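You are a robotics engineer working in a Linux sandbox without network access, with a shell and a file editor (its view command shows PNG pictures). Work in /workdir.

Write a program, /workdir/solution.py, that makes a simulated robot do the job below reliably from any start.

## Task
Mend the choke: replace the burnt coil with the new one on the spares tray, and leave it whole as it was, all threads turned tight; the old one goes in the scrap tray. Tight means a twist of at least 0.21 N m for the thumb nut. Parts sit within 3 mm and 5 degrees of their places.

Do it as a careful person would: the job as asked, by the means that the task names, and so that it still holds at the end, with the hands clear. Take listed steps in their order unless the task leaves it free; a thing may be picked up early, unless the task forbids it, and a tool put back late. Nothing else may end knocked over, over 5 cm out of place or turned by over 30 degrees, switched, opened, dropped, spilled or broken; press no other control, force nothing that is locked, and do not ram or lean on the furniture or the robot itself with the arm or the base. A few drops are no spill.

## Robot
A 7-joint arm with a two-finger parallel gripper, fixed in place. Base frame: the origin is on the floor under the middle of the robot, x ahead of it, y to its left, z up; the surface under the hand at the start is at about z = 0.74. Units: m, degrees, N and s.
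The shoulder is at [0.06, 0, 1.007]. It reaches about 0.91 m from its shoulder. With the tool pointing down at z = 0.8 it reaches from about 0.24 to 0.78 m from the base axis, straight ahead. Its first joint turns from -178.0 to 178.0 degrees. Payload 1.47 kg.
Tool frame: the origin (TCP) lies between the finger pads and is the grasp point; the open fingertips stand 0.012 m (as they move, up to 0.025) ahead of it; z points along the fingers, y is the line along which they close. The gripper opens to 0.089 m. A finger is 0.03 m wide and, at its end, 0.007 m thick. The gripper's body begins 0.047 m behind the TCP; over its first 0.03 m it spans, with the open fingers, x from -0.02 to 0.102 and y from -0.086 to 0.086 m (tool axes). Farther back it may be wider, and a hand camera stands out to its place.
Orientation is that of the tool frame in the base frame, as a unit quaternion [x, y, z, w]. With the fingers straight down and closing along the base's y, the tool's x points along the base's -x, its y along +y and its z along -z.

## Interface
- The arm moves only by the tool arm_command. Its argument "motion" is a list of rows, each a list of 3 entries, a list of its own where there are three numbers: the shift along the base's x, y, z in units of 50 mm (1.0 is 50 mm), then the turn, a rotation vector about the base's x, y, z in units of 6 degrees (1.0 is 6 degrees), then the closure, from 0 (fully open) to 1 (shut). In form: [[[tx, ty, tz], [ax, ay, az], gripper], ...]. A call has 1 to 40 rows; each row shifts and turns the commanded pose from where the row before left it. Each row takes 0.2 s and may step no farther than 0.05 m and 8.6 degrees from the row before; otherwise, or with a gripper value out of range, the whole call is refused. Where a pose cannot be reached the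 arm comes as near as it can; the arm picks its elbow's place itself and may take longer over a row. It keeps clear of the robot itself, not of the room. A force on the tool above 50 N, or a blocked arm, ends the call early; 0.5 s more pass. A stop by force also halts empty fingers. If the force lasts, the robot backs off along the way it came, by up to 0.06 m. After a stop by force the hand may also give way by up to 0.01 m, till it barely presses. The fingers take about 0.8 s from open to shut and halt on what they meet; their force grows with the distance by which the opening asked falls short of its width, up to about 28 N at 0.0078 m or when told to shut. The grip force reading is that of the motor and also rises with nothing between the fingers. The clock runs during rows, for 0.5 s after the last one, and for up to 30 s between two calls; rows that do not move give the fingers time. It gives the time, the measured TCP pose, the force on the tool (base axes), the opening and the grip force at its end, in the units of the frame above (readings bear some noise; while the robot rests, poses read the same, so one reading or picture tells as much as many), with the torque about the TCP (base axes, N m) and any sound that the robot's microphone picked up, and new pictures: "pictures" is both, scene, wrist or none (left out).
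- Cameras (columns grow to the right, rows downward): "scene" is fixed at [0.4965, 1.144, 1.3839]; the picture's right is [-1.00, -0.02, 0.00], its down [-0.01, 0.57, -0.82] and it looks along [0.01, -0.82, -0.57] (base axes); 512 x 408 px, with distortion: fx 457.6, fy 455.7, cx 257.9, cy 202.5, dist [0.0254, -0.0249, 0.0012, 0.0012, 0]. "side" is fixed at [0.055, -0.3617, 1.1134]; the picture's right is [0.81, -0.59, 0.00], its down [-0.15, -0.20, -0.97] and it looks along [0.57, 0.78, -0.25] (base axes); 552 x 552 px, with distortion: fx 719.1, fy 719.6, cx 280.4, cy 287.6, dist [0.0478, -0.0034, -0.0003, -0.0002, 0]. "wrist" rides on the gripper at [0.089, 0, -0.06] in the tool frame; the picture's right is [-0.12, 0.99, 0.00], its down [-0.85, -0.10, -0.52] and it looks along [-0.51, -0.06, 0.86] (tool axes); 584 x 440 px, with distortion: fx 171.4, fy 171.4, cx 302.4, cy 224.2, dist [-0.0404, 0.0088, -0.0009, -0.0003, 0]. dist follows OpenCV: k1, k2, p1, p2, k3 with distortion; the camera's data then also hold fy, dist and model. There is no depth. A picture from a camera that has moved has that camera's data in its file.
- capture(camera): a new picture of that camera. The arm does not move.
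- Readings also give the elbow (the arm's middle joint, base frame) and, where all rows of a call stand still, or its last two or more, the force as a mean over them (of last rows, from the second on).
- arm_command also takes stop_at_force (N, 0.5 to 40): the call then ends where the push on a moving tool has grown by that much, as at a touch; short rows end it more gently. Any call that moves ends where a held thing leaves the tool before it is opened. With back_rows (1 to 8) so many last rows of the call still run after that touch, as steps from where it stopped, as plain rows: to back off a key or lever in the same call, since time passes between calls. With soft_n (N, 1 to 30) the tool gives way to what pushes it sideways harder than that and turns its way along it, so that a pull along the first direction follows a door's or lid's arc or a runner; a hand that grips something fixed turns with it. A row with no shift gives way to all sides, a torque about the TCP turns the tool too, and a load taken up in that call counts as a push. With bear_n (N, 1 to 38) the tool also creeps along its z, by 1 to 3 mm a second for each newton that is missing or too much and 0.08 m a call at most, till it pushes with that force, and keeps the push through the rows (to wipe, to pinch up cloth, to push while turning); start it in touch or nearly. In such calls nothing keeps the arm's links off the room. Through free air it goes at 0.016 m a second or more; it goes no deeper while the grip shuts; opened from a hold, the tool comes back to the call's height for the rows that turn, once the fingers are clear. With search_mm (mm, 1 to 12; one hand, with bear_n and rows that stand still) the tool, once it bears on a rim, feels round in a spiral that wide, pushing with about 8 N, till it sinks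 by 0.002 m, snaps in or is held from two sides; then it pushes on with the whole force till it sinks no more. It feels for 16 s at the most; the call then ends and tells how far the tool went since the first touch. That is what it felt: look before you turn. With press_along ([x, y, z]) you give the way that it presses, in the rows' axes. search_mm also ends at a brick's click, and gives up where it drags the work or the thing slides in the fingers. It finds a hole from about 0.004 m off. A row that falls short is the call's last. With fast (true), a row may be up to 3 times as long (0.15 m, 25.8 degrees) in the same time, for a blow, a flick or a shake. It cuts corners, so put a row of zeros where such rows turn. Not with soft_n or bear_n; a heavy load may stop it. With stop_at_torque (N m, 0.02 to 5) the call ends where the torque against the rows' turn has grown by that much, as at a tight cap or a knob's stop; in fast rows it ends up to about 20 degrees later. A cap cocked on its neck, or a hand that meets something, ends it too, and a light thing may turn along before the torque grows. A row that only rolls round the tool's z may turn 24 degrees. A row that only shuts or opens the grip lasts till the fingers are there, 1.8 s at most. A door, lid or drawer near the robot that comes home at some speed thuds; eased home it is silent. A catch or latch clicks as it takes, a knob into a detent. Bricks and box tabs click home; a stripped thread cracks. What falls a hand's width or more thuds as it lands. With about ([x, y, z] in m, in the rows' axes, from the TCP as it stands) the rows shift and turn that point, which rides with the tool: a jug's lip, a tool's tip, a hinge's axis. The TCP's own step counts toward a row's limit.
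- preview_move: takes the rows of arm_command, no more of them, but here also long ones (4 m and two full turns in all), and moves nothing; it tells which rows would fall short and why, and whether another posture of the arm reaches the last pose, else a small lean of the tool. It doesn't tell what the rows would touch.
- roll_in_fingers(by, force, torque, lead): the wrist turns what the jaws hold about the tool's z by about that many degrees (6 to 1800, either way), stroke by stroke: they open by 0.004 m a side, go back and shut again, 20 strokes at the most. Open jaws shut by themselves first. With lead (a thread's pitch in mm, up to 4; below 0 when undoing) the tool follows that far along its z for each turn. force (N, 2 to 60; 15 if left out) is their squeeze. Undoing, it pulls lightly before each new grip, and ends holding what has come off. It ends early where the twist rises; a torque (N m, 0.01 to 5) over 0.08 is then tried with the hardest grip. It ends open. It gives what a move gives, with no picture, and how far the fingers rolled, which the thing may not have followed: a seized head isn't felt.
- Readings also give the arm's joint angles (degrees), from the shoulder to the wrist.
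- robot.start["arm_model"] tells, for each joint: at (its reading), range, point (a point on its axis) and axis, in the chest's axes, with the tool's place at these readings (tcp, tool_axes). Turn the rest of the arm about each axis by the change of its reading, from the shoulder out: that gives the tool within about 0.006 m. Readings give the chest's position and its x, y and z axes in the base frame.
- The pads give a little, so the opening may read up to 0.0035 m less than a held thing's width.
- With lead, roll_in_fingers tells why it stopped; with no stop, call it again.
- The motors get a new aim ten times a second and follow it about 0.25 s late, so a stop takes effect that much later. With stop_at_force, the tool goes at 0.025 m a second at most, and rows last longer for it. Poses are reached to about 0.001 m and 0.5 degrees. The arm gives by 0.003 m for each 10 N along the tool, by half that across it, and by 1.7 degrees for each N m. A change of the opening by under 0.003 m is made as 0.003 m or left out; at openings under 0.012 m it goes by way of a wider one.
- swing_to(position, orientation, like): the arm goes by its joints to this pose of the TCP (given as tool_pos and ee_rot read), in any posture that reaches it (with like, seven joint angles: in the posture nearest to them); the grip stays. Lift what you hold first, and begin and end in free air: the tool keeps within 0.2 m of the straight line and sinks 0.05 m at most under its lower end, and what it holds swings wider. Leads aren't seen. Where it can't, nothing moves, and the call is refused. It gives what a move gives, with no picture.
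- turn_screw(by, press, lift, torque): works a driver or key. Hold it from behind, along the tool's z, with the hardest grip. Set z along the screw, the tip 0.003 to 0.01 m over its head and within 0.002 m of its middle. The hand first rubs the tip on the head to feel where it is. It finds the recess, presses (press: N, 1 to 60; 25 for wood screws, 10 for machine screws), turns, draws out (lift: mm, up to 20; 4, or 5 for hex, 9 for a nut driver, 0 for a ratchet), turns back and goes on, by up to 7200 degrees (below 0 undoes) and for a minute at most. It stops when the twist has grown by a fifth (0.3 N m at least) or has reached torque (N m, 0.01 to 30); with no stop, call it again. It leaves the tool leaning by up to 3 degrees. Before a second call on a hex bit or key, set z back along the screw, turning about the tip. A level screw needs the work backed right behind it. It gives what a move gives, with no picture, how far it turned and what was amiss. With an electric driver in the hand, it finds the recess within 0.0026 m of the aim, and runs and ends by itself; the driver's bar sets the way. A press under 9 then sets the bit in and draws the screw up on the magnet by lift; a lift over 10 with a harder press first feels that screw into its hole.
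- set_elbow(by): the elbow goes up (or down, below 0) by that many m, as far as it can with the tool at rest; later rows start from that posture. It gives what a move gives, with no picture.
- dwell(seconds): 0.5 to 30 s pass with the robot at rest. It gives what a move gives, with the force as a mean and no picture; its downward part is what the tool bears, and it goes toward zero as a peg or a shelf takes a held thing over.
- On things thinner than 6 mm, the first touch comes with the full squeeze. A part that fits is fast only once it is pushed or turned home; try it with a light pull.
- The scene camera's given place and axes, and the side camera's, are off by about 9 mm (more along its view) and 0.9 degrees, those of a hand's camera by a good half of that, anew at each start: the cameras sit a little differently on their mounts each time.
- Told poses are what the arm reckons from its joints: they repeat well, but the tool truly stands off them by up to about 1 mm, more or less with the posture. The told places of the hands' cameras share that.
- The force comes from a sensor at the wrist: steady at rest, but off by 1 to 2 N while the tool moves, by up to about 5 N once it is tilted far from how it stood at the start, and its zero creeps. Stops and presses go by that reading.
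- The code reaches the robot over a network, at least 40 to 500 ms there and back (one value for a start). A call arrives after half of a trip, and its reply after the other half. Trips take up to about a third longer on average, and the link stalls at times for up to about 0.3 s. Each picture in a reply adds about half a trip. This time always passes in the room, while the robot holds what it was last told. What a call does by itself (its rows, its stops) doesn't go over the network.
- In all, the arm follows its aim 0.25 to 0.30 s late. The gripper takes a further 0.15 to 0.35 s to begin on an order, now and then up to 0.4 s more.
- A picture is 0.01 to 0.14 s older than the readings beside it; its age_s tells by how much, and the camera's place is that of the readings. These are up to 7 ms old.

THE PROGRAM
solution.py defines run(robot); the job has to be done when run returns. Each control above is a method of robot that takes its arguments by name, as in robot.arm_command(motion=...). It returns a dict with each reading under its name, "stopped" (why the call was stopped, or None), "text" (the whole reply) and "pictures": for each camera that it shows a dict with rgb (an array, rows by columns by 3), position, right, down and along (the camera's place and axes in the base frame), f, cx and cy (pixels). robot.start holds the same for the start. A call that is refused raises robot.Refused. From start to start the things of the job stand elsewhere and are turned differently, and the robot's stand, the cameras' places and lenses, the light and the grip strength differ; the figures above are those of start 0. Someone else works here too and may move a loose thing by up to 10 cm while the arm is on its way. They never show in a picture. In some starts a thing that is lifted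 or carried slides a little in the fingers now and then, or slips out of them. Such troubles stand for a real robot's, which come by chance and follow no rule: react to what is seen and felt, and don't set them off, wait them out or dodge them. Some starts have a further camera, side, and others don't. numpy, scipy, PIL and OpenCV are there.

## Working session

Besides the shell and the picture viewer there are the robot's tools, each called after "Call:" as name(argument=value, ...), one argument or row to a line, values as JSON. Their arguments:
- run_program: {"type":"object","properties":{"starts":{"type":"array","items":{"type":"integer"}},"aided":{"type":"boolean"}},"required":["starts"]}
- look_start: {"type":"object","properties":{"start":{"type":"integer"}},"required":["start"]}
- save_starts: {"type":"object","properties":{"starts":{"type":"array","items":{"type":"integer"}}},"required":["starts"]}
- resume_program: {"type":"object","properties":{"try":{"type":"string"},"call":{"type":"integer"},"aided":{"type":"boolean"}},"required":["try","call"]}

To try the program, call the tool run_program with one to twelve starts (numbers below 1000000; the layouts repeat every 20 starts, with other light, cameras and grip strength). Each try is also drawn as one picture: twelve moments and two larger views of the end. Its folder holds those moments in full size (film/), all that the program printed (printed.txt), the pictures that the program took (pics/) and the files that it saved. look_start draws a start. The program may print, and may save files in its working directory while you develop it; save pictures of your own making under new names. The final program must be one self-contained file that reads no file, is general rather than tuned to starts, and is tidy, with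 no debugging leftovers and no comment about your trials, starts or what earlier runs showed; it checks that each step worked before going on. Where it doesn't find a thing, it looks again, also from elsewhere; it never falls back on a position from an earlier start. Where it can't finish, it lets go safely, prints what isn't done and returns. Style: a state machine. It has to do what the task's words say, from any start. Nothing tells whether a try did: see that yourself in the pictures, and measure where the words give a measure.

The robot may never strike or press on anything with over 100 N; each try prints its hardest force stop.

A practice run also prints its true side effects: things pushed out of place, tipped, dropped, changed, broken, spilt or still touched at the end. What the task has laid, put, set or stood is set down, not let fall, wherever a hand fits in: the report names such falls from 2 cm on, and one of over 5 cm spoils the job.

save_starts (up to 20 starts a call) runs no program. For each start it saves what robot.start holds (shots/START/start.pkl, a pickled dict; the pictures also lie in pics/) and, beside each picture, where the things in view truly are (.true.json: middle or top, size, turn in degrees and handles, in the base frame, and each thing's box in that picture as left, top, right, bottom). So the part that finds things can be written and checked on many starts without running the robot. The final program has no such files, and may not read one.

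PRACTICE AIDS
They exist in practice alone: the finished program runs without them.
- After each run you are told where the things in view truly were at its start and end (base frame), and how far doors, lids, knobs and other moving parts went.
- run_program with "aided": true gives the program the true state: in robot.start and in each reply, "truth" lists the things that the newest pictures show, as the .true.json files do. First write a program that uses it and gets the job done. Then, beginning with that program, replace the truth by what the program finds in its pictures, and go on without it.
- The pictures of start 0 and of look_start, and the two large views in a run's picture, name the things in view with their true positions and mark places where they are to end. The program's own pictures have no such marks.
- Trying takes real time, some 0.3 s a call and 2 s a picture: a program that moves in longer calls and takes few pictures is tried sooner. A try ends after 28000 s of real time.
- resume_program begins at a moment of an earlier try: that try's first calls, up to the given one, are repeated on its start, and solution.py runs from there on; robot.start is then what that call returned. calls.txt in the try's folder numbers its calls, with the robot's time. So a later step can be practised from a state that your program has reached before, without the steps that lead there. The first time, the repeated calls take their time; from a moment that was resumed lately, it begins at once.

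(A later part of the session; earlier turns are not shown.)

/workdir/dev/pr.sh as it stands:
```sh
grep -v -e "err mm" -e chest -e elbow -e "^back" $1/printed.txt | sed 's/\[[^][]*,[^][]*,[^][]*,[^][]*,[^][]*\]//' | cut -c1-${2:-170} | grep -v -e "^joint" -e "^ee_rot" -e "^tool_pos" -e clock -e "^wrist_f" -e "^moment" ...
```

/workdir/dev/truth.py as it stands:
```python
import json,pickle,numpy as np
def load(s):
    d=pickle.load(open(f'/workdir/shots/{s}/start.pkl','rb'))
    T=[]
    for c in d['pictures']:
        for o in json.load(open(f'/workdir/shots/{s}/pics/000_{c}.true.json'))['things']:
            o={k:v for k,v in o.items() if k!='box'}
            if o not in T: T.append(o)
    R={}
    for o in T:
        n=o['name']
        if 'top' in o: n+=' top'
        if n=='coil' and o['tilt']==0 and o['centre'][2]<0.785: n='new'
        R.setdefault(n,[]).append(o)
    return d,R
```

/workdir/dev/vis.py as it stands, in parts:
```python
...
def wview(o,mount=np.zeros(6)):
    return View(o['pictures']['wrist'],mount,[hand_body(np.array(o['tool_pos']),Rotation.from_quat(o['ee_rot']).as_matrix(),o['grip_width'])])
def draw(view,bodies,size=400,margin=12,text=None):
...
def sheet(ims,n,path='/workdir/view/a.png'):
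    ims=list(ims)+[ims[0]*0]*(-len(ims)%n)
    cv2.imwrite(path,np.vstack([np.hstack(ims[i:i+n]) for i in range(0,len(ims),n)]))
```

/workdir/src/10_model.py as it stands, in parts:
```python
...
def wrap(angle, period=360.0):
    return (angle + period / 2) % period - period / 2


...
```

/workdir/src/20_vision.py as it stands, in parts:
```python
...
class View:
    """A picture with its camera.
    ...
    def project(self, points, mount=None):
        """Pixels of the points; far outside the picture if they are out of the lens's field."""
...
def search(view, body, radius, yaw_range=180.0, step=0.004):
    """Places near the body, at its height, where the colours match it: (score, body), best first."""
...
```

```bash
cd /workdir && cat dev/e7.py; sh dev/pr.sh runs/010_start0 200 | head -70
```

```text
def run(robot):
    a=A(robot)
    def rep(tag):
        m=[robot.arm_command(motion=[[Z,Z,1]])['moment'][2] for k in range(3)]
        d=[robot.dwell(seconds=1) for k in range(2)]
        t=things(a.o,'thumb nut')[-1]
        print(tag,round(Rot.from_matrix(a.R@DOWN).as_euler('ZYX',degrees=True)[0],1),t['yaw'],things(a.o,'choke core')[0]['yaw'],a.o['moment'][2],m,[x['moment'][2] for x in d],[(k,v) for k,v in a.o.items() if k not in robot.start],a.o['stopped'])
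        return d
    a.grip(1,pictures='wrist')
    print(rep('0')[0]['text'])
    for i in range(4):
        o=robot.arm_command(motion=roll(a,1,1,0,step=1)+[[Z,Z,1]]*2,pictures='wrist'); a.o=o; a.R=Rot.from_quat(o['ee_rot']).as_matrix(); rep('undo')
    for i in range(16):
        o=robot.arm_command(motion=roll(a,-4,1,0,step=1)+[[Z,Z,1]]*2,pictures='wrist'); a.o=o; a.R=Rot.from_quat(o['ee_rot']).as_matrix(); rep('on')
start t 448.8 [0.637  0.3259 0.87  ] [148.06   0.76   0.14] F [0.3, -0.1, 0.0] M [0.07, -0.13, 0.32] w 0.0283 27.6  None
grip t 449.6 [0.637  0.3259 0.87  ] [147.95   0.87   0.11] F [1.2, 0.3, -0.1] M [0.01, -0.03, 0.35] w 0.0283 28.1  None
0 148.0 -136.0 -36.0 0.35 [0.24, 0.25, 0.13] [0.09, 0.2] [] None
mean force: [0.12, 0.48, 0.41]
undo 148.3 -136.0 -36.0 0.03 [0.24, 0.18, 0.18] [0.09, 0.25] [] None
undo 149.1 -136.0 -36.0 -0.13 [0.04, 0.07, 0.22] [-0.02, 0.2] [] None
undo 150.2 -136.0 -36.0 -0.11 [0.04, -0.13, 0.03] [0.05, 0.21] [] None
undo 150.9 -136.0 -36.0 -0.09 [-0.03, 0.14, -0.13] [0.05, 0.03] [] None
on 148.1 -138.0 -36.0 0.44 [0.12, 0.27, 0.09] [0.01, -0.04] [] None
on 144.1 -139.0 -36.0 0.29 [0.15, 0.31, 0.26] [0.26, 0.14] [] None
on 139.9 -139.0 -36.0 0.25 [0.18, 0.04, 0.05] [0.02, 0.06] [] None
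on 136.0 -139.0 -36.0 0.25 [0.34, 0.27, 0.05] [0.16, 0.01] [] None
on 131.7 -140.0 -36.0 0.28 [0.11, 0.26, 0.02] [0.02, 0.1] [] None
on 127.4 -140.0 -36.0 -0.08 [-0.07, 0.01, 0.09] [0.08, 0.1] [] None
on 123.7 -140.0 -36.0 0.07 [-0.08, -0.05, -0.01] [0.0, 0.01] [] None
on 119.6 -140.0 -36.0 0.07 [0.05, -0.19, -0.23] [-0.28, -0.16] [] None
on 115.4 -140.0 -36.0 -0.11 [-0.22, -0.07, -0.11] [-0.04, -0.32] [] None
on 112.0 -140.0 -36.0 0.33 [0.1, 0.03, 0.03] [0.17, 0.18] [] None
on 108.1 -140.0 -36.0 0.34 [0.29, 0.27, 0.27] [0.27, 0.24] [] None
on 104.0 -141.0 -36.0 0.32 [0.34, 0.21, 0.22] [0.22, 0.16] [] None
on 99.9 -141.0 -36.0 0.32 [0.27, 0.28, 0.21] [0.16, 0.15] [] None
on 95.9 -142.0 -36.0 0.3 [0.15, 0.15, 0.05] [0.08, 0.02] [] None
on 91.5 -142.0 -36.0 0.14 [0.05, 0.08, 0.0] [-0.05, 0.01] [] None
on 87.5 -142.0 -36.0 0.09 [-0.01, 0.02, -0.04] [-0.13, -0.09] [] None
```

```bash
cd /workdir/dev && cat > t2.py <<'E'
from vis import *
from truth import load
ims=[]
for s in range(20):
    d,T=load(s)
    im=d['pictures']['wrist']['rgb'][...,::-1].copy()
    print(s,im.shape,d['pictures']['wrist']['f'],sorted(T), d['tool_pos'])
    im=cv2.resize(im,(400,300),interpolation=cv2.INTER_AREA)
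    cv2.putText(im,f"{s}",(3,16),0,.5,(0,255,255),1); ims.append(im)
sheet(ims,5)
E
python t2.py | cut -c1-200
```

```text
0 (440, 584, 3) 171.4 ['burnt coil', 'choke core', 'coil', 'new', 'scrap tray', 'scrap tray top', 'thumb nut', 'yoke bar'] [0.3889, 0.1619, 1.0965]
1 (440, 584, 3) 213.2 ['burnt coil', 'choke core', 'coil', 'leaflet', 'new', 'scrap tray', 'scrap tray top', 'thumb nut', 'yoke bar'] [0.3019, 0.3296, 1.0696]
2 (440, 584, 3) 208.3 ['burnt coil', 'choke core', 'coil', 'new', 'scrap tray top', 'thumb nut', 'yoke bar'] [0.3798, 0.347, 1.0703]
3 (440, 584, 3) 172.4 ['burnt coil', 'choke core', 'coil', 'leaflet', 'new', 'scrap tray', 'scrap tray top', 'thumb nut', 'yoke bar'] [0.4188, -0.1452, 1.0398]
4 (440, 584, 3) 186.1 ['burnt coil', 'choke core', 'coil', 'leaflet', 'new', 'scrap tray', 'scrap tray top', 'thumb nut', 'yoke bar'] [0.4457, 0.0915, 1.0775]
5 (440, 584, 3) 200.7 ['burnt coil', 'choke core', 'coil', 'new', 'scrap tray', 'scrap tray top', 'thumb nut', 'yoke bar'] [0.4561, -0.0791, 1.0434]
6 (440, 584, 3) 183.4 ['burnt coil', 'choke core', 'coil', 'new', 'scrap tray top', 'thumb nut', 'yoke bar'] [0.4495, 0.0956, 1.1089]
7 (440, 584, 3) 174.5 ['burnt coil', 'choke core', 'coil', 'leaflet', 'new', 'scrap tray top', 'spares tray', 'thumb nut', 'yoke bar'] [0.4135, -0.3378, 1.0541]
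8 (440, 584, 3) 177.9 ['burnt coil', 'choke core', 'coil', 'new', 'scrap tray top', 'spares tray', 'thumb nut', 'yoke bar'] [0.4033, 0.3504, 1.0617]
9 (440, 584, 3) 174.3 ['burnt coil', 'choke core', 'coil', 'leaflet', 'new', 'scrap tray', 'scrap tray top', 'thumb nut', 'yoke bar'] [0.4192, 0.3304, 1.0227]
10 (440, 584, 3) 177.5 ['burnt coil', 'choke core', 'coil', 'new', 'scrap tray top', 'thumb nut', 'yoke bar'] [0.2033, 0.3586, 1.0483]
11 (440, 584, 3) 180.4 ['burnt coil', 'choke core', 'coil', 'new', 'scrap tray', 'scrap tray top', 'spares tray', 'thumb nut', 'yoke bar'] [0.2552, 0.4366, 1.0535]
12 (440, 584, 3) 195.8 ['burnt coil', 'choke core', 'coil', 'leaflet', 'new', 'scrap tray', 'scrap tray top', 'thumb nut', 'yoke bar'] [0.4313, 0.3145, 1.0587]
13 (440, 584, 3) 162.9 ['burnt coil', 'choke core', 'coil', 'new', 'scrap tray top', 'thumb nut', 'yoke bar'] [0.0783, 0.4119, 1.0951]
14 (440, 584, 3) 280.2 ['burnt coil', 'choke core', 'coil', 'new', 'scrap tray', 'scrap tray top', 'spares tray', 'thumb nut', 'yoke bar'] [0.3507, 0.3467, 1.0522]
15 (440, 584, 3) 232.3 ['burnt coil', 'choke core', 'coil', 'leaflet', 'new', 'scrap tray', 'scrap tray top', 'thumb nut', 'yoke bar'] [0.4195, 0.1924, 1.0629]
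16 (440, 584, 3) 165.8 ['burnt coil', 'choke core', 'coil', 'new', 'scrap tray top', 'thumb nut', 'yoke bar'] [0.3931, 0.2441, 1.0959]
17 (440, 584, 3) 227.2 ['burnt coil', 'choke core', 'coil', 'new', 'scrap tray', 'scrap tray top', 'thumb nut', 'yoke bar'] [0.3705, 0.3453, 1.0824]
18 (440, 584, 3) 181.3 ['burnt coil', 'choke core', 'coil', 'new', 'scrap tray', 'scrap tray top', 'thumb nut', 'yoke bar'] [0.1448, 0.4159, 1.0839]
19 (440, 584, 3) 178.2 ['burnt coil', 'choke core', 'coil', 'new', 'scrap tray top', 'thumb nut', 'yoke bar'] [0.1432, 0.335, 1.0223]
```

View /workdir/view/a.png

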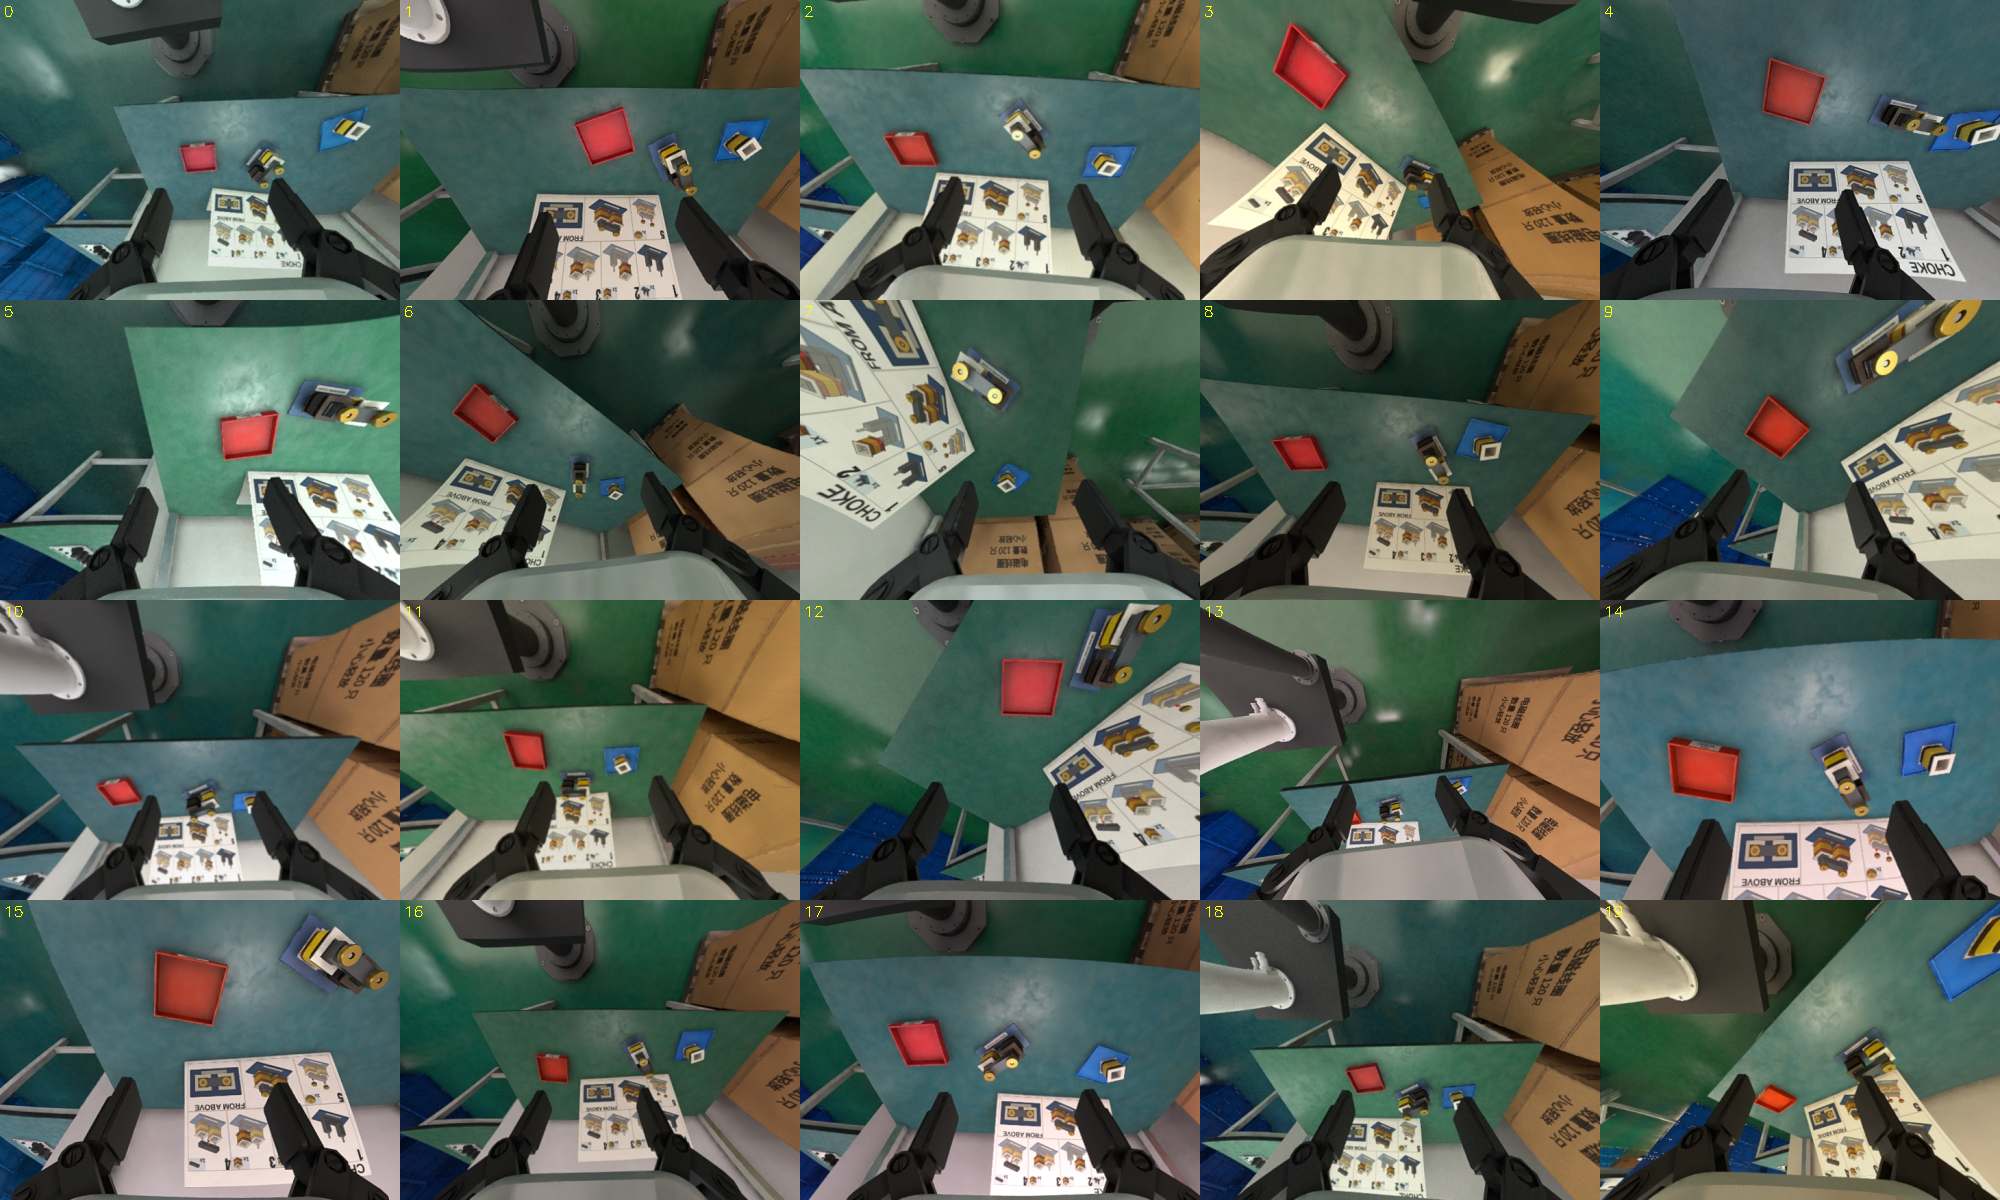

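```bash
cd /workdir/dev && cat > t2.py <<'E'
from vis import *
from truth import load
for s in range(20):
    d,T=load(s)
    p=d['pictures']['wrist']; R=Rotation.from_quat(d['ee_rot']).as_matrix()
    v=wview(d)
    n=T['new'][0]; c=T['choke core'][0]
    az=lambda q: np.degrees(np.arctan2(q[1],q[0]-.06))
    print(s,((np.array(p['position'])-d['tool_pos'])@R).round(3),(np.array(p['along'])@R).round(2),(np.array(p['right'])@R).round(2),v.project(np.array(d['tool_pos'])).round(),d['joint angles'][6],
      'new r %.2f az %.0f mis %.0f'%(np.hypot(n['centre'][0]-.06,n['centre'][1]),az(n['centre']),wrap(n['yaw']-az(n['centre']),90)),'choke az %.0f'%az(c['centre']),'tray az %.0f'%az(T['scrap tray top'][0]['top']))
print(d['arm_model'])
print(load(7)[1])
E
python t2.py
```

```text
0 [ 0.09 -0.   -0.06] [-0.51 -0.06  0.86] [-0.12  0.99 -0.  ] [321. 304.] -138.3 new r 0.78 az 56 mis 12 choke az 33 tray az 11
1 [ 0.093 -0.004 -0.058] [-0.46  0.04  0.89] [-0.06  1.   -0.07] [307. 345.] -126.5 new r 0.84 az 65 mis -19 choke az 54 tray az 49
2 [ 0.094 -0.006 -0.064] [-0.55 -0.06  0.84] [0.   1.   0.07] [321. 298.] -132.6 new r 0.82 az 51 mis 25 choke az 42 tray az -1
3 [ 0.087  0.004 -0.062] [-0.54  0.07  0.84] [ 0.11  0.99 -0.01] [269. 284.] 125.4 new r 0.82 az 8 mis 39 choke az -3 tray az -52
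4 [ 0.088  0.001 -0.063] [-0.53  0.04  0.85] [0.09 1.   0.01] [278. 297.] -140.1 new r 0.75 az 58 mis -29 choke az 46 tray az 12
5 [ 0.095  0.006 -0.063] [-0.58 -0.06  0.81] [-0.11  0.99 -0.01] [300. 299.] 162.4 new r 0.78 az 53 mis -9 choke az 28 tray az 4
6 [ 0.091  0.004 -0.062] [-0.54  0.04  0.84] [-0.06  0.99 -0.09] [284. 300.] -142.2 new r 0.83 az 12 mis 38 choke az 2 tray az -32
7 [ 0.089 -0.005 -0.059] [-0.52 -0.    0.85] [-0.02  1.   -0.  ] [320. 305.] 136.8 new r 0.73 az -31 mis -23 choke az -56 tray az -89
8 [ 0.087  0.006 -0.062] [-0.49 -0.02  0.87] [0.04 1.   0.04] [285. 305.] -134.3 new r 0.75 az 55 mis -42 choke az 44 tray az -4
9 [ 0.087  0.003 -0.061] [-0.56 -0.04  0.83] [0.06 0.99 0.08] [285. 287.] -137.4 new r 0.66 az 96 mis 22 choke az 63 tray az 30
10 [ 0.094 -0.003 -0.06 ] [-0.49 -0.    0.87] [-0.03  1.   -0.01] [296. 315.] -111.4 new r 0.78 az 48 mis -32 choke az 38 tray az 2
11 [ 0.093  0.004 -0.063] [-0.55  0.    0.83] [-0.05  1.   -0.04] [290. 285.] -114.1 new r 0.67 az 50 mis -21 choke az 32 tray az 26
12 [ 0.087  0.003 -0.061] [-0.52 -0.02  0.85] [-0.01  1.    0.02] [292. 296.] -139.7 new r 0.66 az 85 mis 22 choke az 64 tray az 49
13 [ 0.09  -0.003 -0.062] [-0.47  0.03  0.88] [-0.06  1.   -0.07] [290. 306.] -92.6 new r 0.84 az 63 mis -25 choke az 39 tray az 12
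14 [ 0.09  -0.005 -0.063] [-0.48  0.02  0.88] [-0.07  1.   -0.06] [320. 345.] -130.1 new r 0.79 az 55 mis 37 choke az 43 tray az 16
15 [ 0.094 -0.002 -0.063] [-0.57  0.02  0.82] [0.05 1.   0.01] [289. 305.] -142.9 new r 0.86 az 63 mis -12 choke az 56 tray az 23
16 [ 0.093  0.004 -0.059] [-0.48 -0.    0.88] [-0.04  1.   -0.02] [289. 310.] -142.6 new r 0.81 az 53 mis -31 choke az 40 tray az 4
17 [ 0.093 -0.002 -0.064] [-0.54 -0.03  0.84] [-0.04  1.    0.01] [315. 320.] -131.9 new r 0.84 az 51 mis -36 choke az 35 tray az 11
18 [ 0.094 -0.006 -0.061] [-0.45 -0.03  0.89] [0.02 1.   0.05] [296. 320.] -101.7 new r 0.80 az 58 mis -34 choke az 49 tray az 39
19 [ 0.091  0.001 -0.059] [-0.57 -0.04  0.82] [-0.02  1.    0.03] [301. 294.] -103.7 new r 0.69 az 93 mis 3 choke az 66 tray az 21
{'at': [76.73, -25.94, -0.55, 132.69, -0.27, 73.27, -103.73], 'range': [[-175.0, 175.0], [-116.0, 118.0], [-175.0, 175.0], [-3.0, 181.0], [-175.0, 175.0], [-95.0, 178.0], [-175.0, 175.0]], 'point': [[0.06, 0.0, 0.0], [0.06, 0.0, 0.0], [0.0306, -0.1248, 0.2635], [0.0419, -0.0789, 0.2864], [0.1251, 0.2613, 0.262], [0.1251, 0.2613, 0.262], [0.1431, 0.3352, 0.165]], 'axis': [[0.0, 0.0, 1.0], [-0.9733, 0.2295, 0.0], [-0.1004, -0.4258, 0.8992], [-0.9713, 0.2379, 0.0042], [0.2266, 0.9304, -0.2881], [-0.9716, 0.2365, -0.0004], [0.0003, -0.0003, -1.0]], 'slides': [False, False, False, False, False, False, False], 'tcp': [0.1432, 0.3351, 0.0152], 'tool_axes': [[-1.0, -0.0008, -0.0003], [-0.0008, 1.0, -0.0003], [0.0003, -0.0003, -1.0]]}
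{'choke core': [{'name': 'choke core', 'centre': [0.335, -0.414, 0.791], 'size': [0.16, 0.09, 0.12], 'yaw': -126.0, 'tilt': 0, 'foot_top_z': [0.732, 0.851]}], 'new': [{'name': 'coil', 'centre': [0.687, -0.376, 0.761], 'size': [0.053, 0.053, 0.051], 'yaw': 126.0, 'tilt': 0, 'foot_top_z': [0.735, 0.787]}], 'coil': [{'name': 'coil', 'centre': [0.313, -0.445, 0.789], 'size': [0.053, 0.053, 0.051], 'yaw': -126.0, 'tilt': 1, 'foot_top_z': [0.763, 0.815]}], 'yoke bar': [{'name': 'yoke bar', 'centre': [0.335, -0.414, 0.829], 'size': [0.103, 0.028, 0.019], 'yaw': -126.0, 'tilt': 0, 'foot_top_z': [0.819, 0.838]}], 'thumb nut': [{'name': 'thumb nut', 'centre': [0.357, -0.384, 0.846], 'size': [0.03, 0.028, 0.016], 'yaw': -126.0, 'tilt': 0, 'foot_top_z': [0.838, 0.854]}, {'name': 'thumb nut', 'centre': [0.313, -0.445, 0.846], 'size': [0.03, 0.028, 0.016], 'yaw': -126.0, 'tilt': 0, 'foot_top_z': [0.838, 0.854]}], 'burnt coil': [{'name': 'burnt coil', 'centre': [0.357, -0.384, 0.789], 'size': [0.053, 0.053, 0.051], 'yaw': -126.0, 'tilt': 1, 'foot_top_z': [0.763, 0.815]}], 'scrap tray top': [{'name': 'scrap tray', 'top': [0.067, -0.435, 0.735], 'size': [0.133, 0.115], 'yaw': 170.0}], 'leaflet': [{'name': 'leaflet', 'centre': [0.362, -0.626, 0.866], 'size': [0.425, 0.195, 0.269], 'yaw': -169.0, 'tilt': 0, 'foot_top_z': [0.731, 1.0]}], 'spares tray': [{'name': 'spares tray', 'centre': [0.696, -0.358, 0.736], 'size': [0.127, 0.127, 0.01], 'yaw': -124.0, 'tilt': 0, 'foot_top_z': [0.731, 0.741]}]}
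```

```bash
cd /workdir && cat > src/10_model.py <<'E'
"""Mend the choke: swap its burnt coil for the spare one.

Things are found by their colours and then measured by fitting their edges to
the hand camera's pictures. A state machine takes the choke apart and builds
it up again, and checks every step by sight and by feel.
"""
from dataclasses import dataclass, field, replace
from enum import Enum, auto

import cv2
import numpy as np
from scipy import ndimage
from scipy.spatial.transform import Rotation

MM = 0.001
UP = np.array([0.0, 0.0, 1.0])

# The choke's proportions in mm; its true size is measured as one scale factor.
LEG_X = 35.0
PLATE_TOP, COIL_SEAT, YOKE_SEAT, NUT_SEAT, STUD_TOP = 8.0, 30.0, 82.0, 100.0, 112.0
COIL_WIDTH, COIL_HEIGHT = 50.0, 48.0
YOKE_WIDTH, YOKE_HEIGHT = 26.0, 18.0
NUT_WIDTH, NUT_HEIGHT = 28.0, 15.0


# ---------------------------------------------------------------- geometry

def turn(rotvec):
    """Rotation matrix of a rotation vector in degrees."""
    return cv2.Rodrigues(np.radians(np.asarray(rotvec, float)))[0]


def turn_z(angle):
    return turn(UP * angle)


def rotvec_of(matrix):
    return Rotation.from_matrix(matrix).as_rotvec(degrees=True)


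def wrap(angle, period=360.0):
    return (angle + period / 2) % period - period / 2


def length(vector):
    return np.linalg.norm(vector, axis=-1)


def bearing(vector):
    return np.degrees(np.arctan2(vector[1], vector[0]))


def at_height(point, z):
    return np.array([point[0], point[1], z])


def ramp(value, low, high):
    return np.clip((value - low) / (high - low), 0.0, 1.0)


def square_grid(middle, radius, step):
    """Level grid of points round the middle, indexed by x and then y."""
    ticks = np.arange(-radius, radius + step / 2, step)
    return middle + np.stack(np.meshgrid(ticks, ticks, [0.0], indexing="ij"), axis=-1)[:, :, 0]


def segment(start, end, step=3.0):
    """Samples of a straight edge; a row is a point and its tangent."""
    start, end = np.array(start, float), np.array(end, float)
    span = length(end - start)
    tangent = (end - start) / span
    along = np.linspace(2.0, span - 2.0, max(2, int(span / step)))
    return np.hstack([start + along[:, None] * tangent, np.tile(tangent, (len(along), 1))])


def corners(half_x, half_y, z, x=0.0):
    return [(x + a * half_x, b * half_y, z) for a, b in ((1, 1), (-1, 1), (-1, -1), (1, -1))]


def rectangle(half_x, half_y, z, x=0.0, step=3.0):
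    points = corners(half_x, half_y, z, x)
    return np.vstack([segment(points[i - 1], points[i], step) for i in range(4)])


def uprights(half_x, half_y, low, high, x=0.0):
    ends = zip(corners(half_x, half_y, low, x), corners(half_x, half_y, high, x))
    return np.vstack([segment(a, b) for a, b in ends])


def circle(radius, z, x=0.0, count=24):
    angle = np.linspace(0, 2 * np.pi, count, endpoint=False)
    cos, sin, zero = np.cos(angle), np.sin(angle), np.zeros(count)
    return np.column_stack([x + radius * cos, radius * sin, z + zero, -sin, cos, zero])


def box(half_x, half_y, low, high, x=0.0, y=0.0):
    """A solid as a row: its middle, its half sizes and whether it is round."""
    return [x, y, (low + high) / 2, half_x, half_y, (high - low) / 2, False]


def cylinder(radius, low, high, x=0.0):
    return box(radius, radius, low, high, x)[:6] + [True]


# ---------------------------------------------------------------- models

class Shape:
    """A thing's model, in mm from the middle of its foot.

    edges are fitted exactly, loose_edges belong to parts with some play.
    patches are (colour, samples) pairs; the first one leads the search.
    """

    def __init__(self, solids, edges=(), patches=(), symmetry=360.0, loose_edges=()):
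        self.solids = np.vstack(solids).astype(float)
        self.edges = np.vstack([np.zeros((0, 6)), *edges])
        self.loose_edges = np.vstack([np.zeros((0, 6)), *loose_edges])
        self.patches = list(patches)
        self.symmetry = symmetry

    def shifted(self, x, z):
        by = np.array([x, 0, z, 0, 0, 0, 0])
        return Shape(self.solids + by, self.edges + by[:6],
                     [(colour, samples + by[:6]) for colour, samples in self.patches])

    def hides(self, points, eye):
        """Which of the points the shape hides from the eye."""
        half = self.solids[:, 3:6] - 0.3
        offset = points[:, None] - self.solids[:, :3]
        ray = (eye - points + 1e-9)[:, None]
        middle, reach = -offset / ray, half / np.abs(ray)
        enter, leave = (middle - reach).max(axis=2), (middle + reach).min(axis=2)
        offset, ray = offset[..., :2], ray[..., :2]
        nearest = -(offset * ray).sum(axis=2) / length(ray) ** 2
        miss = length(offset + nearest[..., None] * ray)
        chord = np.sqrt(np.maximum(half[:, 0] ** 2 - miss ** 2, 0)) / length(ray)
        chord = np.where(self.solids[:, 6] > 0, chord, np.inf)
        enter, leave = np.maximum(enter, nearest - chord), np.minimum(leave, nearest + chord)
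        return np.any(np.maximum(enter, 0) < np.minimum(leave, 1), axis=1)

    def distance(self, points):
        """Signed distance of the points from the nearest of the solids' boxes."""
        outside = np.abs(points[..., None, :] - self.solids[:, :3]) - self.solids[:, 3:6]
        return (length(np.maximum(outside, 0)) + np.minimum(outside.max(axis=-1), 0)).min(axis=-1)


def coil_shape(flange, tape):
    half, bore, top = COIL_WIDTH / 2, 15.0, COIL_HEIGHT
    band = np.vstack([rectangle(23.5, 23.5, z, step=11) for z in (19, 29)])
    return Shape(
        solids=[box(half, half, top - 2, top), box(23, 23, 2, top - 2), box(half, half, 0, 2)],
        edges=[rectangle(half, half, top), rectangle(bore, bore, top)],
        patches=[(flange, rectangle(20, 20, top, step=12)), (tape, band)],
        symmetry=90.0)


GOOD_COIL = coil_shape("white", "yellow")
BURNT_COIL = coil_shape("dull", "dull")

NUT = Shape(
    solids=[cylinder(NUT_WIDTH / 2, 5, NUT_HEIGHT), cylinder(9, 0, 5)],
    edges=[circle(NUT_WIDTH / 2, NUT_HEIGHT, count=48), circle(4.2, NUT_HEIGHT)],
    patches=[("yellow", circle(9.5, NUT_HEIGHT, count=10))],
    symmetry=0.0)

YOKE = Shape(
    solids=[box(48, YOKE_WIDTH / 2, 0, YOKE_HEIGHT)],
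    edges=[rectangle(48, YOKE_WIDTH / 2, 0), rectangle(48, YOKE_WIDTH / 2, YOKE_HEIGHT),
           uprights(48, YOKE_WIDTH / 2, 0, YOKE_HEIGHT),
           circle(5, YOKE_HEIGHT, -LEG_X, 36), circle(5, YOKE_HEIGHT, LEG_X, 36)],
    patches=[("hole", circle(2, YOKE_HEIGHT, -LEG_X, 5)), ("hole", circle(2, YOKE_HEIGHT, LEG_X, 5)),
             ("steel", rectangle(20, 7, YOKE_HEIGHT, step=8))],
    symmetry=180.0)

CORE = Shape(
    solids=[box(75, 42, 0, PLATE_TOP), box(48, 13, PLATE_TOP, COIL_SEAT)]
    + [box(13, 13, COIL_SEAT, YOKE_SEAT, x) for x in (-LEG_X, LEG_X)]
    + [cylinder(4, YOKE_SEAT, STUD_TOP, x) for x in (-LEG_X, LEG_X)],
    edges=[rectangle(75, 42, PLATE_TOP, step=5)]
    + [rectangle(13, 13, YOKE_SEAT, x) for x in (-LEG_X, LEG_X)]
    + [uprights(13, 13, COIL_SEAT, YOKE_SEAT, x) for x in (-LEG_X, LEG_X)],
    patches=[("blue", rectangle(70, 37, PLATE_TOP, step=14)),
             ("bench", rectangle(92, 58, 0, step=25))])

SCRAP_TRAY = Shape(
    solids=[box(69, 65, 0, 4)]
    + [box(2, 65, 4, 28, x=x) for x in (-67, 67)] + [box(69, 2, 4, 28, y=y) for y in (-63, 63)],
    patches=[("red", rectangle(30, 30, 28, step=25)), ("red", rectangle(60, 56, 28, step=15)),
             ("bench", rectangle(82, 78, 14, step=15))],
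    symmetry=180.0)


def choke_shape(mounted):
    """The core with the given (shape, x, z) parts on it; the burnt coil's leg is at +x."""
    parts = [(shape is NUT, shape.shifted(x, z))
             for shape, x, z in sorted(mounted, key=lambda item: -item[2])]
    patches = [patch for _, part in parts for patch in part.patches if patch[0] != "hole"]
    return Shape(
        solids=[CORE.solids] + [part.solids for _, part in parts],
        edges=[CORE.edges] + [part.edges for firm, part in parts if firm],
        loose_edges=[part.edges for firm, part in parts if not firm],
        patches=patches + CORE.patches)


@dataclass(frozen=True)
class Body:
    """A shape at a place in the base frame."""
    shape: Shape
    position: np.ndarray
    axes: np.ndarray = field(default_factory=lambda: np.eye(3))
    scale: float = 1.0

    @property
    def yaw(self):
        return bearing(self.axes[:, 0])

    @property
    def tilt(self):
        return np.degrees(np.arccos(np.clip(self.axes[2, 2], -1, 1)))

    def to_world(self, points):
        return self.position + np.asarray(points) @ self.axes.T * (self.scale * MM)

    def to_local(self, points):
        return (points - self.position) @ self.axes / (self.scale * MM)

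    def changed(self, by):
        """Shifted (mm), turned (degrees) and grown (per cent) by seven numbers."""
        return Body(self.shape, self.position + by[:3] * MM, turn(by[3:6]) @ self.axes,
                    self.scale * (1 + by[6] / 100))

    def hides(self, points, eye):
        return self.shape.hides(self.to_local(points), self.to_local(eye))

    def distance(self, points):
        return self.shape.distance(self.to_local(points)) * self.scale * MM


def tip_ahead(opening):
    """How far the fingertips stand ahead of the TCP; the fingers swing on links."""
    return np.sqrt(0.055 ** 2 - (opening / 2 - 0.009) ** 2) - 0.030


def hand_body(position, axes, opening):
    """What of the hand can stand in its own camera's view."""
    half, tip = opening / 2 / MM, tip_ahead(opening) / MM
    solids = [box(30, 50, -150, -44)]
    for side in (-1, 1):
        solids += [box(17, 5.5, tip - 48, tip + 2, y=side * (half + 3.5)),
                   box(12, 8, tip - 60, tip - 8, y=side * (half + 8)),
                   box(20, 26, -90, tip - 44, y=side * (half + 22))]
    return Body(Shape(solids), position, axes)
E
cat > src/30_arm.py <<'E'


# ---------------------------------------------------------------- arm

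SHOULDER = np.array([0.06, 0.0, 1.007])
WIDEST = 0.0888
MAX_ROLL = 152.0
STILL = [0.0, 0.0, 0.0]


class Trouble(Exception):
    """A step did not work."""


@dataclass(frozen=True)
class Pose:
    """A place of the TCP.

    heading is the bearing of the hand's camera side; tilt leans the fingers that way.
    """
    position: np.ndarray
    heading: float
    tilt: float = 0.0

    @property
    def axes(self):
        return turn_z(self.heading) @ turn((0, -self.tilt, 0)) @ np.diag([1, -1, -1])

    @property
    def roll(self):
        """About the angle of the arm's last joint."""
        return wrap(bearing(self.position - SHOULDER) - self.heading)

    @property
    def stretch(self):
        """How far the wrist is from the shoulder."""
        along = self.axes[:, 2]
        flange = self.position - 0.247 * along - SHOULDER
        return np.hypot(flange @ along, length(np.cross(flange, along)) - 0.076)

    @property
    def reachable(self):
        return 0.3 < self.stretch < 0.635 and abs(self.roll) <= MAX_ROLL

    def shifted(self, by):
        return replace(self, position=self.position + by)


def pose_with_roll(position, roll, tilt=0.0):
    return Pose(position, bearing(position - SHOULDER) - roll, tilt)


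class Arm:
    """Moves the robot and keeps its newest readings."""

    def __init__(self, robot):
        self.robot = robot
        self.closure = 0.0
        self.mount = np.zeros(6)
        self.read(robot.start)

    def read(self, reply):
        self.reply = reply
        self.position = np.array(reply["tool_pos"])
        self.axes = Rotation.from_quat(reply["ee_rot"]).as_matrix()
        self.force = np.array(reply.get("mean force", reply["wrist_force"]))
        self.twist = reply["moment"][2]
        self.opening = reply["grip_width"]

    @property
    def pose(self):
        heading = bearing(self.axes[:, 1]) + 90
        return Pose(self.position, heading, np.degrees(np.arcsin(self.axes[2, 0])))

    @property
    def roll(self):
        joint = self.reply["joint angles"][6]
        return joint + wrap(self.pose.roll - joint)

    def look(self):
        picture = self.robot.capture(camera="wrist")["pictures"]["wrist"]
        return View(picture, self.mount, [hand_body(self.position, self.axes, self.opening)])

    def rows(self, shift, rotvec=STILL, step=0.04, turn_step=8.0):
        count = int(max(1, np.ceil(length(shift) / step), np.ceil(length(rotvec) / turn_step)))
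        return [[(np.array(shift) / count / 0.05).tolist(),
                 (np.array(rotvec) / count / 6).tolist(), self.closure]] * count

    def send(self, rows, **guards):
        """Runs the rows; gives the reason if they were stopped."""
        for first in range(0, len(rows), 40):
            self.read(self.robot.arm_command(motion=rows[first:first + 40], **guards))
            if self.reply["stopped"]:
                return self.reply["stopped"]
        return None

    def move(self, goal, step=0.02, **guards):
        """Straight to a pose close by."""
        rotvec = rotvec_of(goal.axes @ self.axes.T)
        return self.send(self.rows(goal.position - self.position, rotvec, step, 4.0), **guards)

    def travel(self, goal, height):
        """To any pose, crossing the bench at no less than the height and never winding up the wrist."""
        start, roll = self.pose, self.roll
        first, last = (at_height(p.position, max(p.position[2], height)) for p in (start, goal))
        count = int(max(length(last - first) / 0.03, abs(goal.roll - roll) / 6,
                        abs(goal.tilt - start.tilt) / 4)) + 1
        way = [replace(start, position=first)]
        for share in np.linspace(0, 1, count + 1)[1:]:
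            position = first + share * (last - first)
            outward = at_height(position - SHOULDER, 0)
            position += outward * max(0.0, 0.28 / length(outward) - 1)
            way.append(pose_with_roll(position, roll + share * (goal.roll - roll),
                                      start.tilt + share * (goal.tilt - start.tilt)))
        rows, before = [], self
        for pose in way + [goal]:
            rows += self.rows(pose.position - before.position, rotvec_of(pose.axes @ before.axes.T))
            before = pose
        stop = self.send(rows)
        if stop:
            raise Trouble(f"the arm was stopped on its way ({stop})")
E
cat > dev/log.py <<'E'


# ------------------------------------------------ DEV ONLY
import pickle as _pk, time as _time, traceback as _tb
np.set_printoptions(precision=4, suppress=True, linewidth=220)
class _Rec:
    def __init__(s, robot):
        s._r = robot; s.Refused = robot.Refused; s.start = robot.start; s.n = 0; s.tag = 'start'
        s.last = robot.start; s.log = [dict(robot.start, tag='start', n=0)]; s.quiet = False
    def __getattr__(s, name):
        f = getattr(s._r, name)
        def g(**k):
            o = f(**k); s.n += 1
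            if 'tool_pos' in o:
                s.last = o
                R = Rotation.from_quat(o['ee_rot']).as_matrix()
                kk = {a: b for a, b in k.items() if a != 'motion'}
                print(f"  #{s.n} t{o['clock']} {name[:3]}{len(k.get('motion', []))} {kk or ''} p{o['tool_pos']} h{wrap(bearing(R[:, 1]) + 90):.1f} t{np.degrees(np.arcsin(R[2, 0])):.1f},{np.degrees(np.arcsin(R[2, 1])):.1f} j7 {o['joint angles'][6]} F{o.get('mean force', o['wrist_force'])} M{o['moment']} w{o['grip_width']} g{o['gripper_force']} {str(o['stopped'] or '')[:70]}", *[f'{a}={o[a]}' for a in o if 'sound' in a or 'heard' in a or 'since' in a])
            if o.get('pictures'):
                d = {a: s.last[a] for a in ('tool_pos', 'ee_rot', 'grip_width', 'clock', 'joint angles')}
                d.update(o); d['tag'] = s.tag; d['n'] = s.n
                print(f'  #{s.n} picture {len(s.log)}'); s.log.append(d)
            return o
        return g
    def save(s): _pk.dump(s.log, open('log.pkl', 'wb'))
def things(o, name):
    t = o.get('truth') or []
    t = t['things'] if isinstance(t, dict) and 'things' in t else t
    return [x for x in t if x['name'] == name and 'centre' in x]
E
cat > dev/g1.py <<'E'
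def run(robot):
    robot=_Rec(robot)
    try:
        arm=Arm(robot)
        c=things(robot.start,'choke core')[0]; n=[x for x in things(robot.start,'coil') if length(np.subtract(x['centre'],c['centre']))>.1][0]
        C=np.array(c['centre']); N=np.array(n['centre']); tz=c['foot_top_z'][0]
        az=bearing(C-SHOULDER)
        for d in (-35,0,25):
            robot.tag='sweep'
            arm.travel(pose_with_roll(at_height(SHOULDER+turn_z(az+d)[:,0]*.48,1.08),0,30),1.05); arm.look()
        robot.tag='mid'
        p=pose_with_roll(at_height(C,tz+.23),0); arm.travel(p.shifted(-.04*p.axes[:,0]),tz+.2); arm.look()
        for r in (-135,-45,45,135):
            robot.tag='cal'
            p=pose_with_roll(at_height(C,tz+.165),r); arm.travel(p.shifted(-.035*p.axes[:,0]),tz+.165); arm.look()
        robot.tag='touch'
        h=min((c['yaw']+k*180 for k in (0,1)),key=lambda h:abs(Pose(C,h).roll))
        arm.closure=.8
        arm.travel(Pose(at_height(C,tz+.165),h),tz+.165); arm.look()
        top=things(robot.start,'yoke bar')[0]['foot_top_z'][1]
        arm.move(Pose(at_height(C,top+.033),h),.01,stop_at_force=5); arm.send(arm.rows(STILL)*3); arm.look()
        arm.move(Pose(at_height(C,top+.015),h),.0007,stop_at_force=3); arm.send(arm.rows(STILL)*3); arm.look()
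        print('TOUCH',arm.position[2]-tip_ahead(arm.opening)-top,arm.force)
        arm.move(Pose(at_height(C,tz+.2),h)); arm.closure=0
        az=bearing(N-SHOULDER); h=az+wrap(n['yaw']-az,90)
        for t in range(0,70,5):
            if Pose(N+UP*.015,h,t).reachable: break
        print('tilt',t,Pose(N+UP*.015,h,t).stretch)
        for up,back,hh in ((.13,.08,az),(.07,.04,h)):
            robot.tag='spare'
            p=Pose(N+UP*up-back*turn_z(hh)[:,0],hh,t); arm.travel(p,tz+.2 if up>.1 else 0); arm.look(); print(arm.reply['joint angles'],arm.reply['elbow'],arm.position-p.position)
        robot.capture(camera='scene')
        print(robot.preview_move(motion=arm.rows(N+UP*.015-arm.position,step=.01))['text'])
    except Exception: _tb.print_exc(); print(_tb.format_exc())
    finally: robot.save()
E
cat src/*.py dev/log.py dev/g1.py > solution.py; python -c "import solution"
```

```text
(no output)
```

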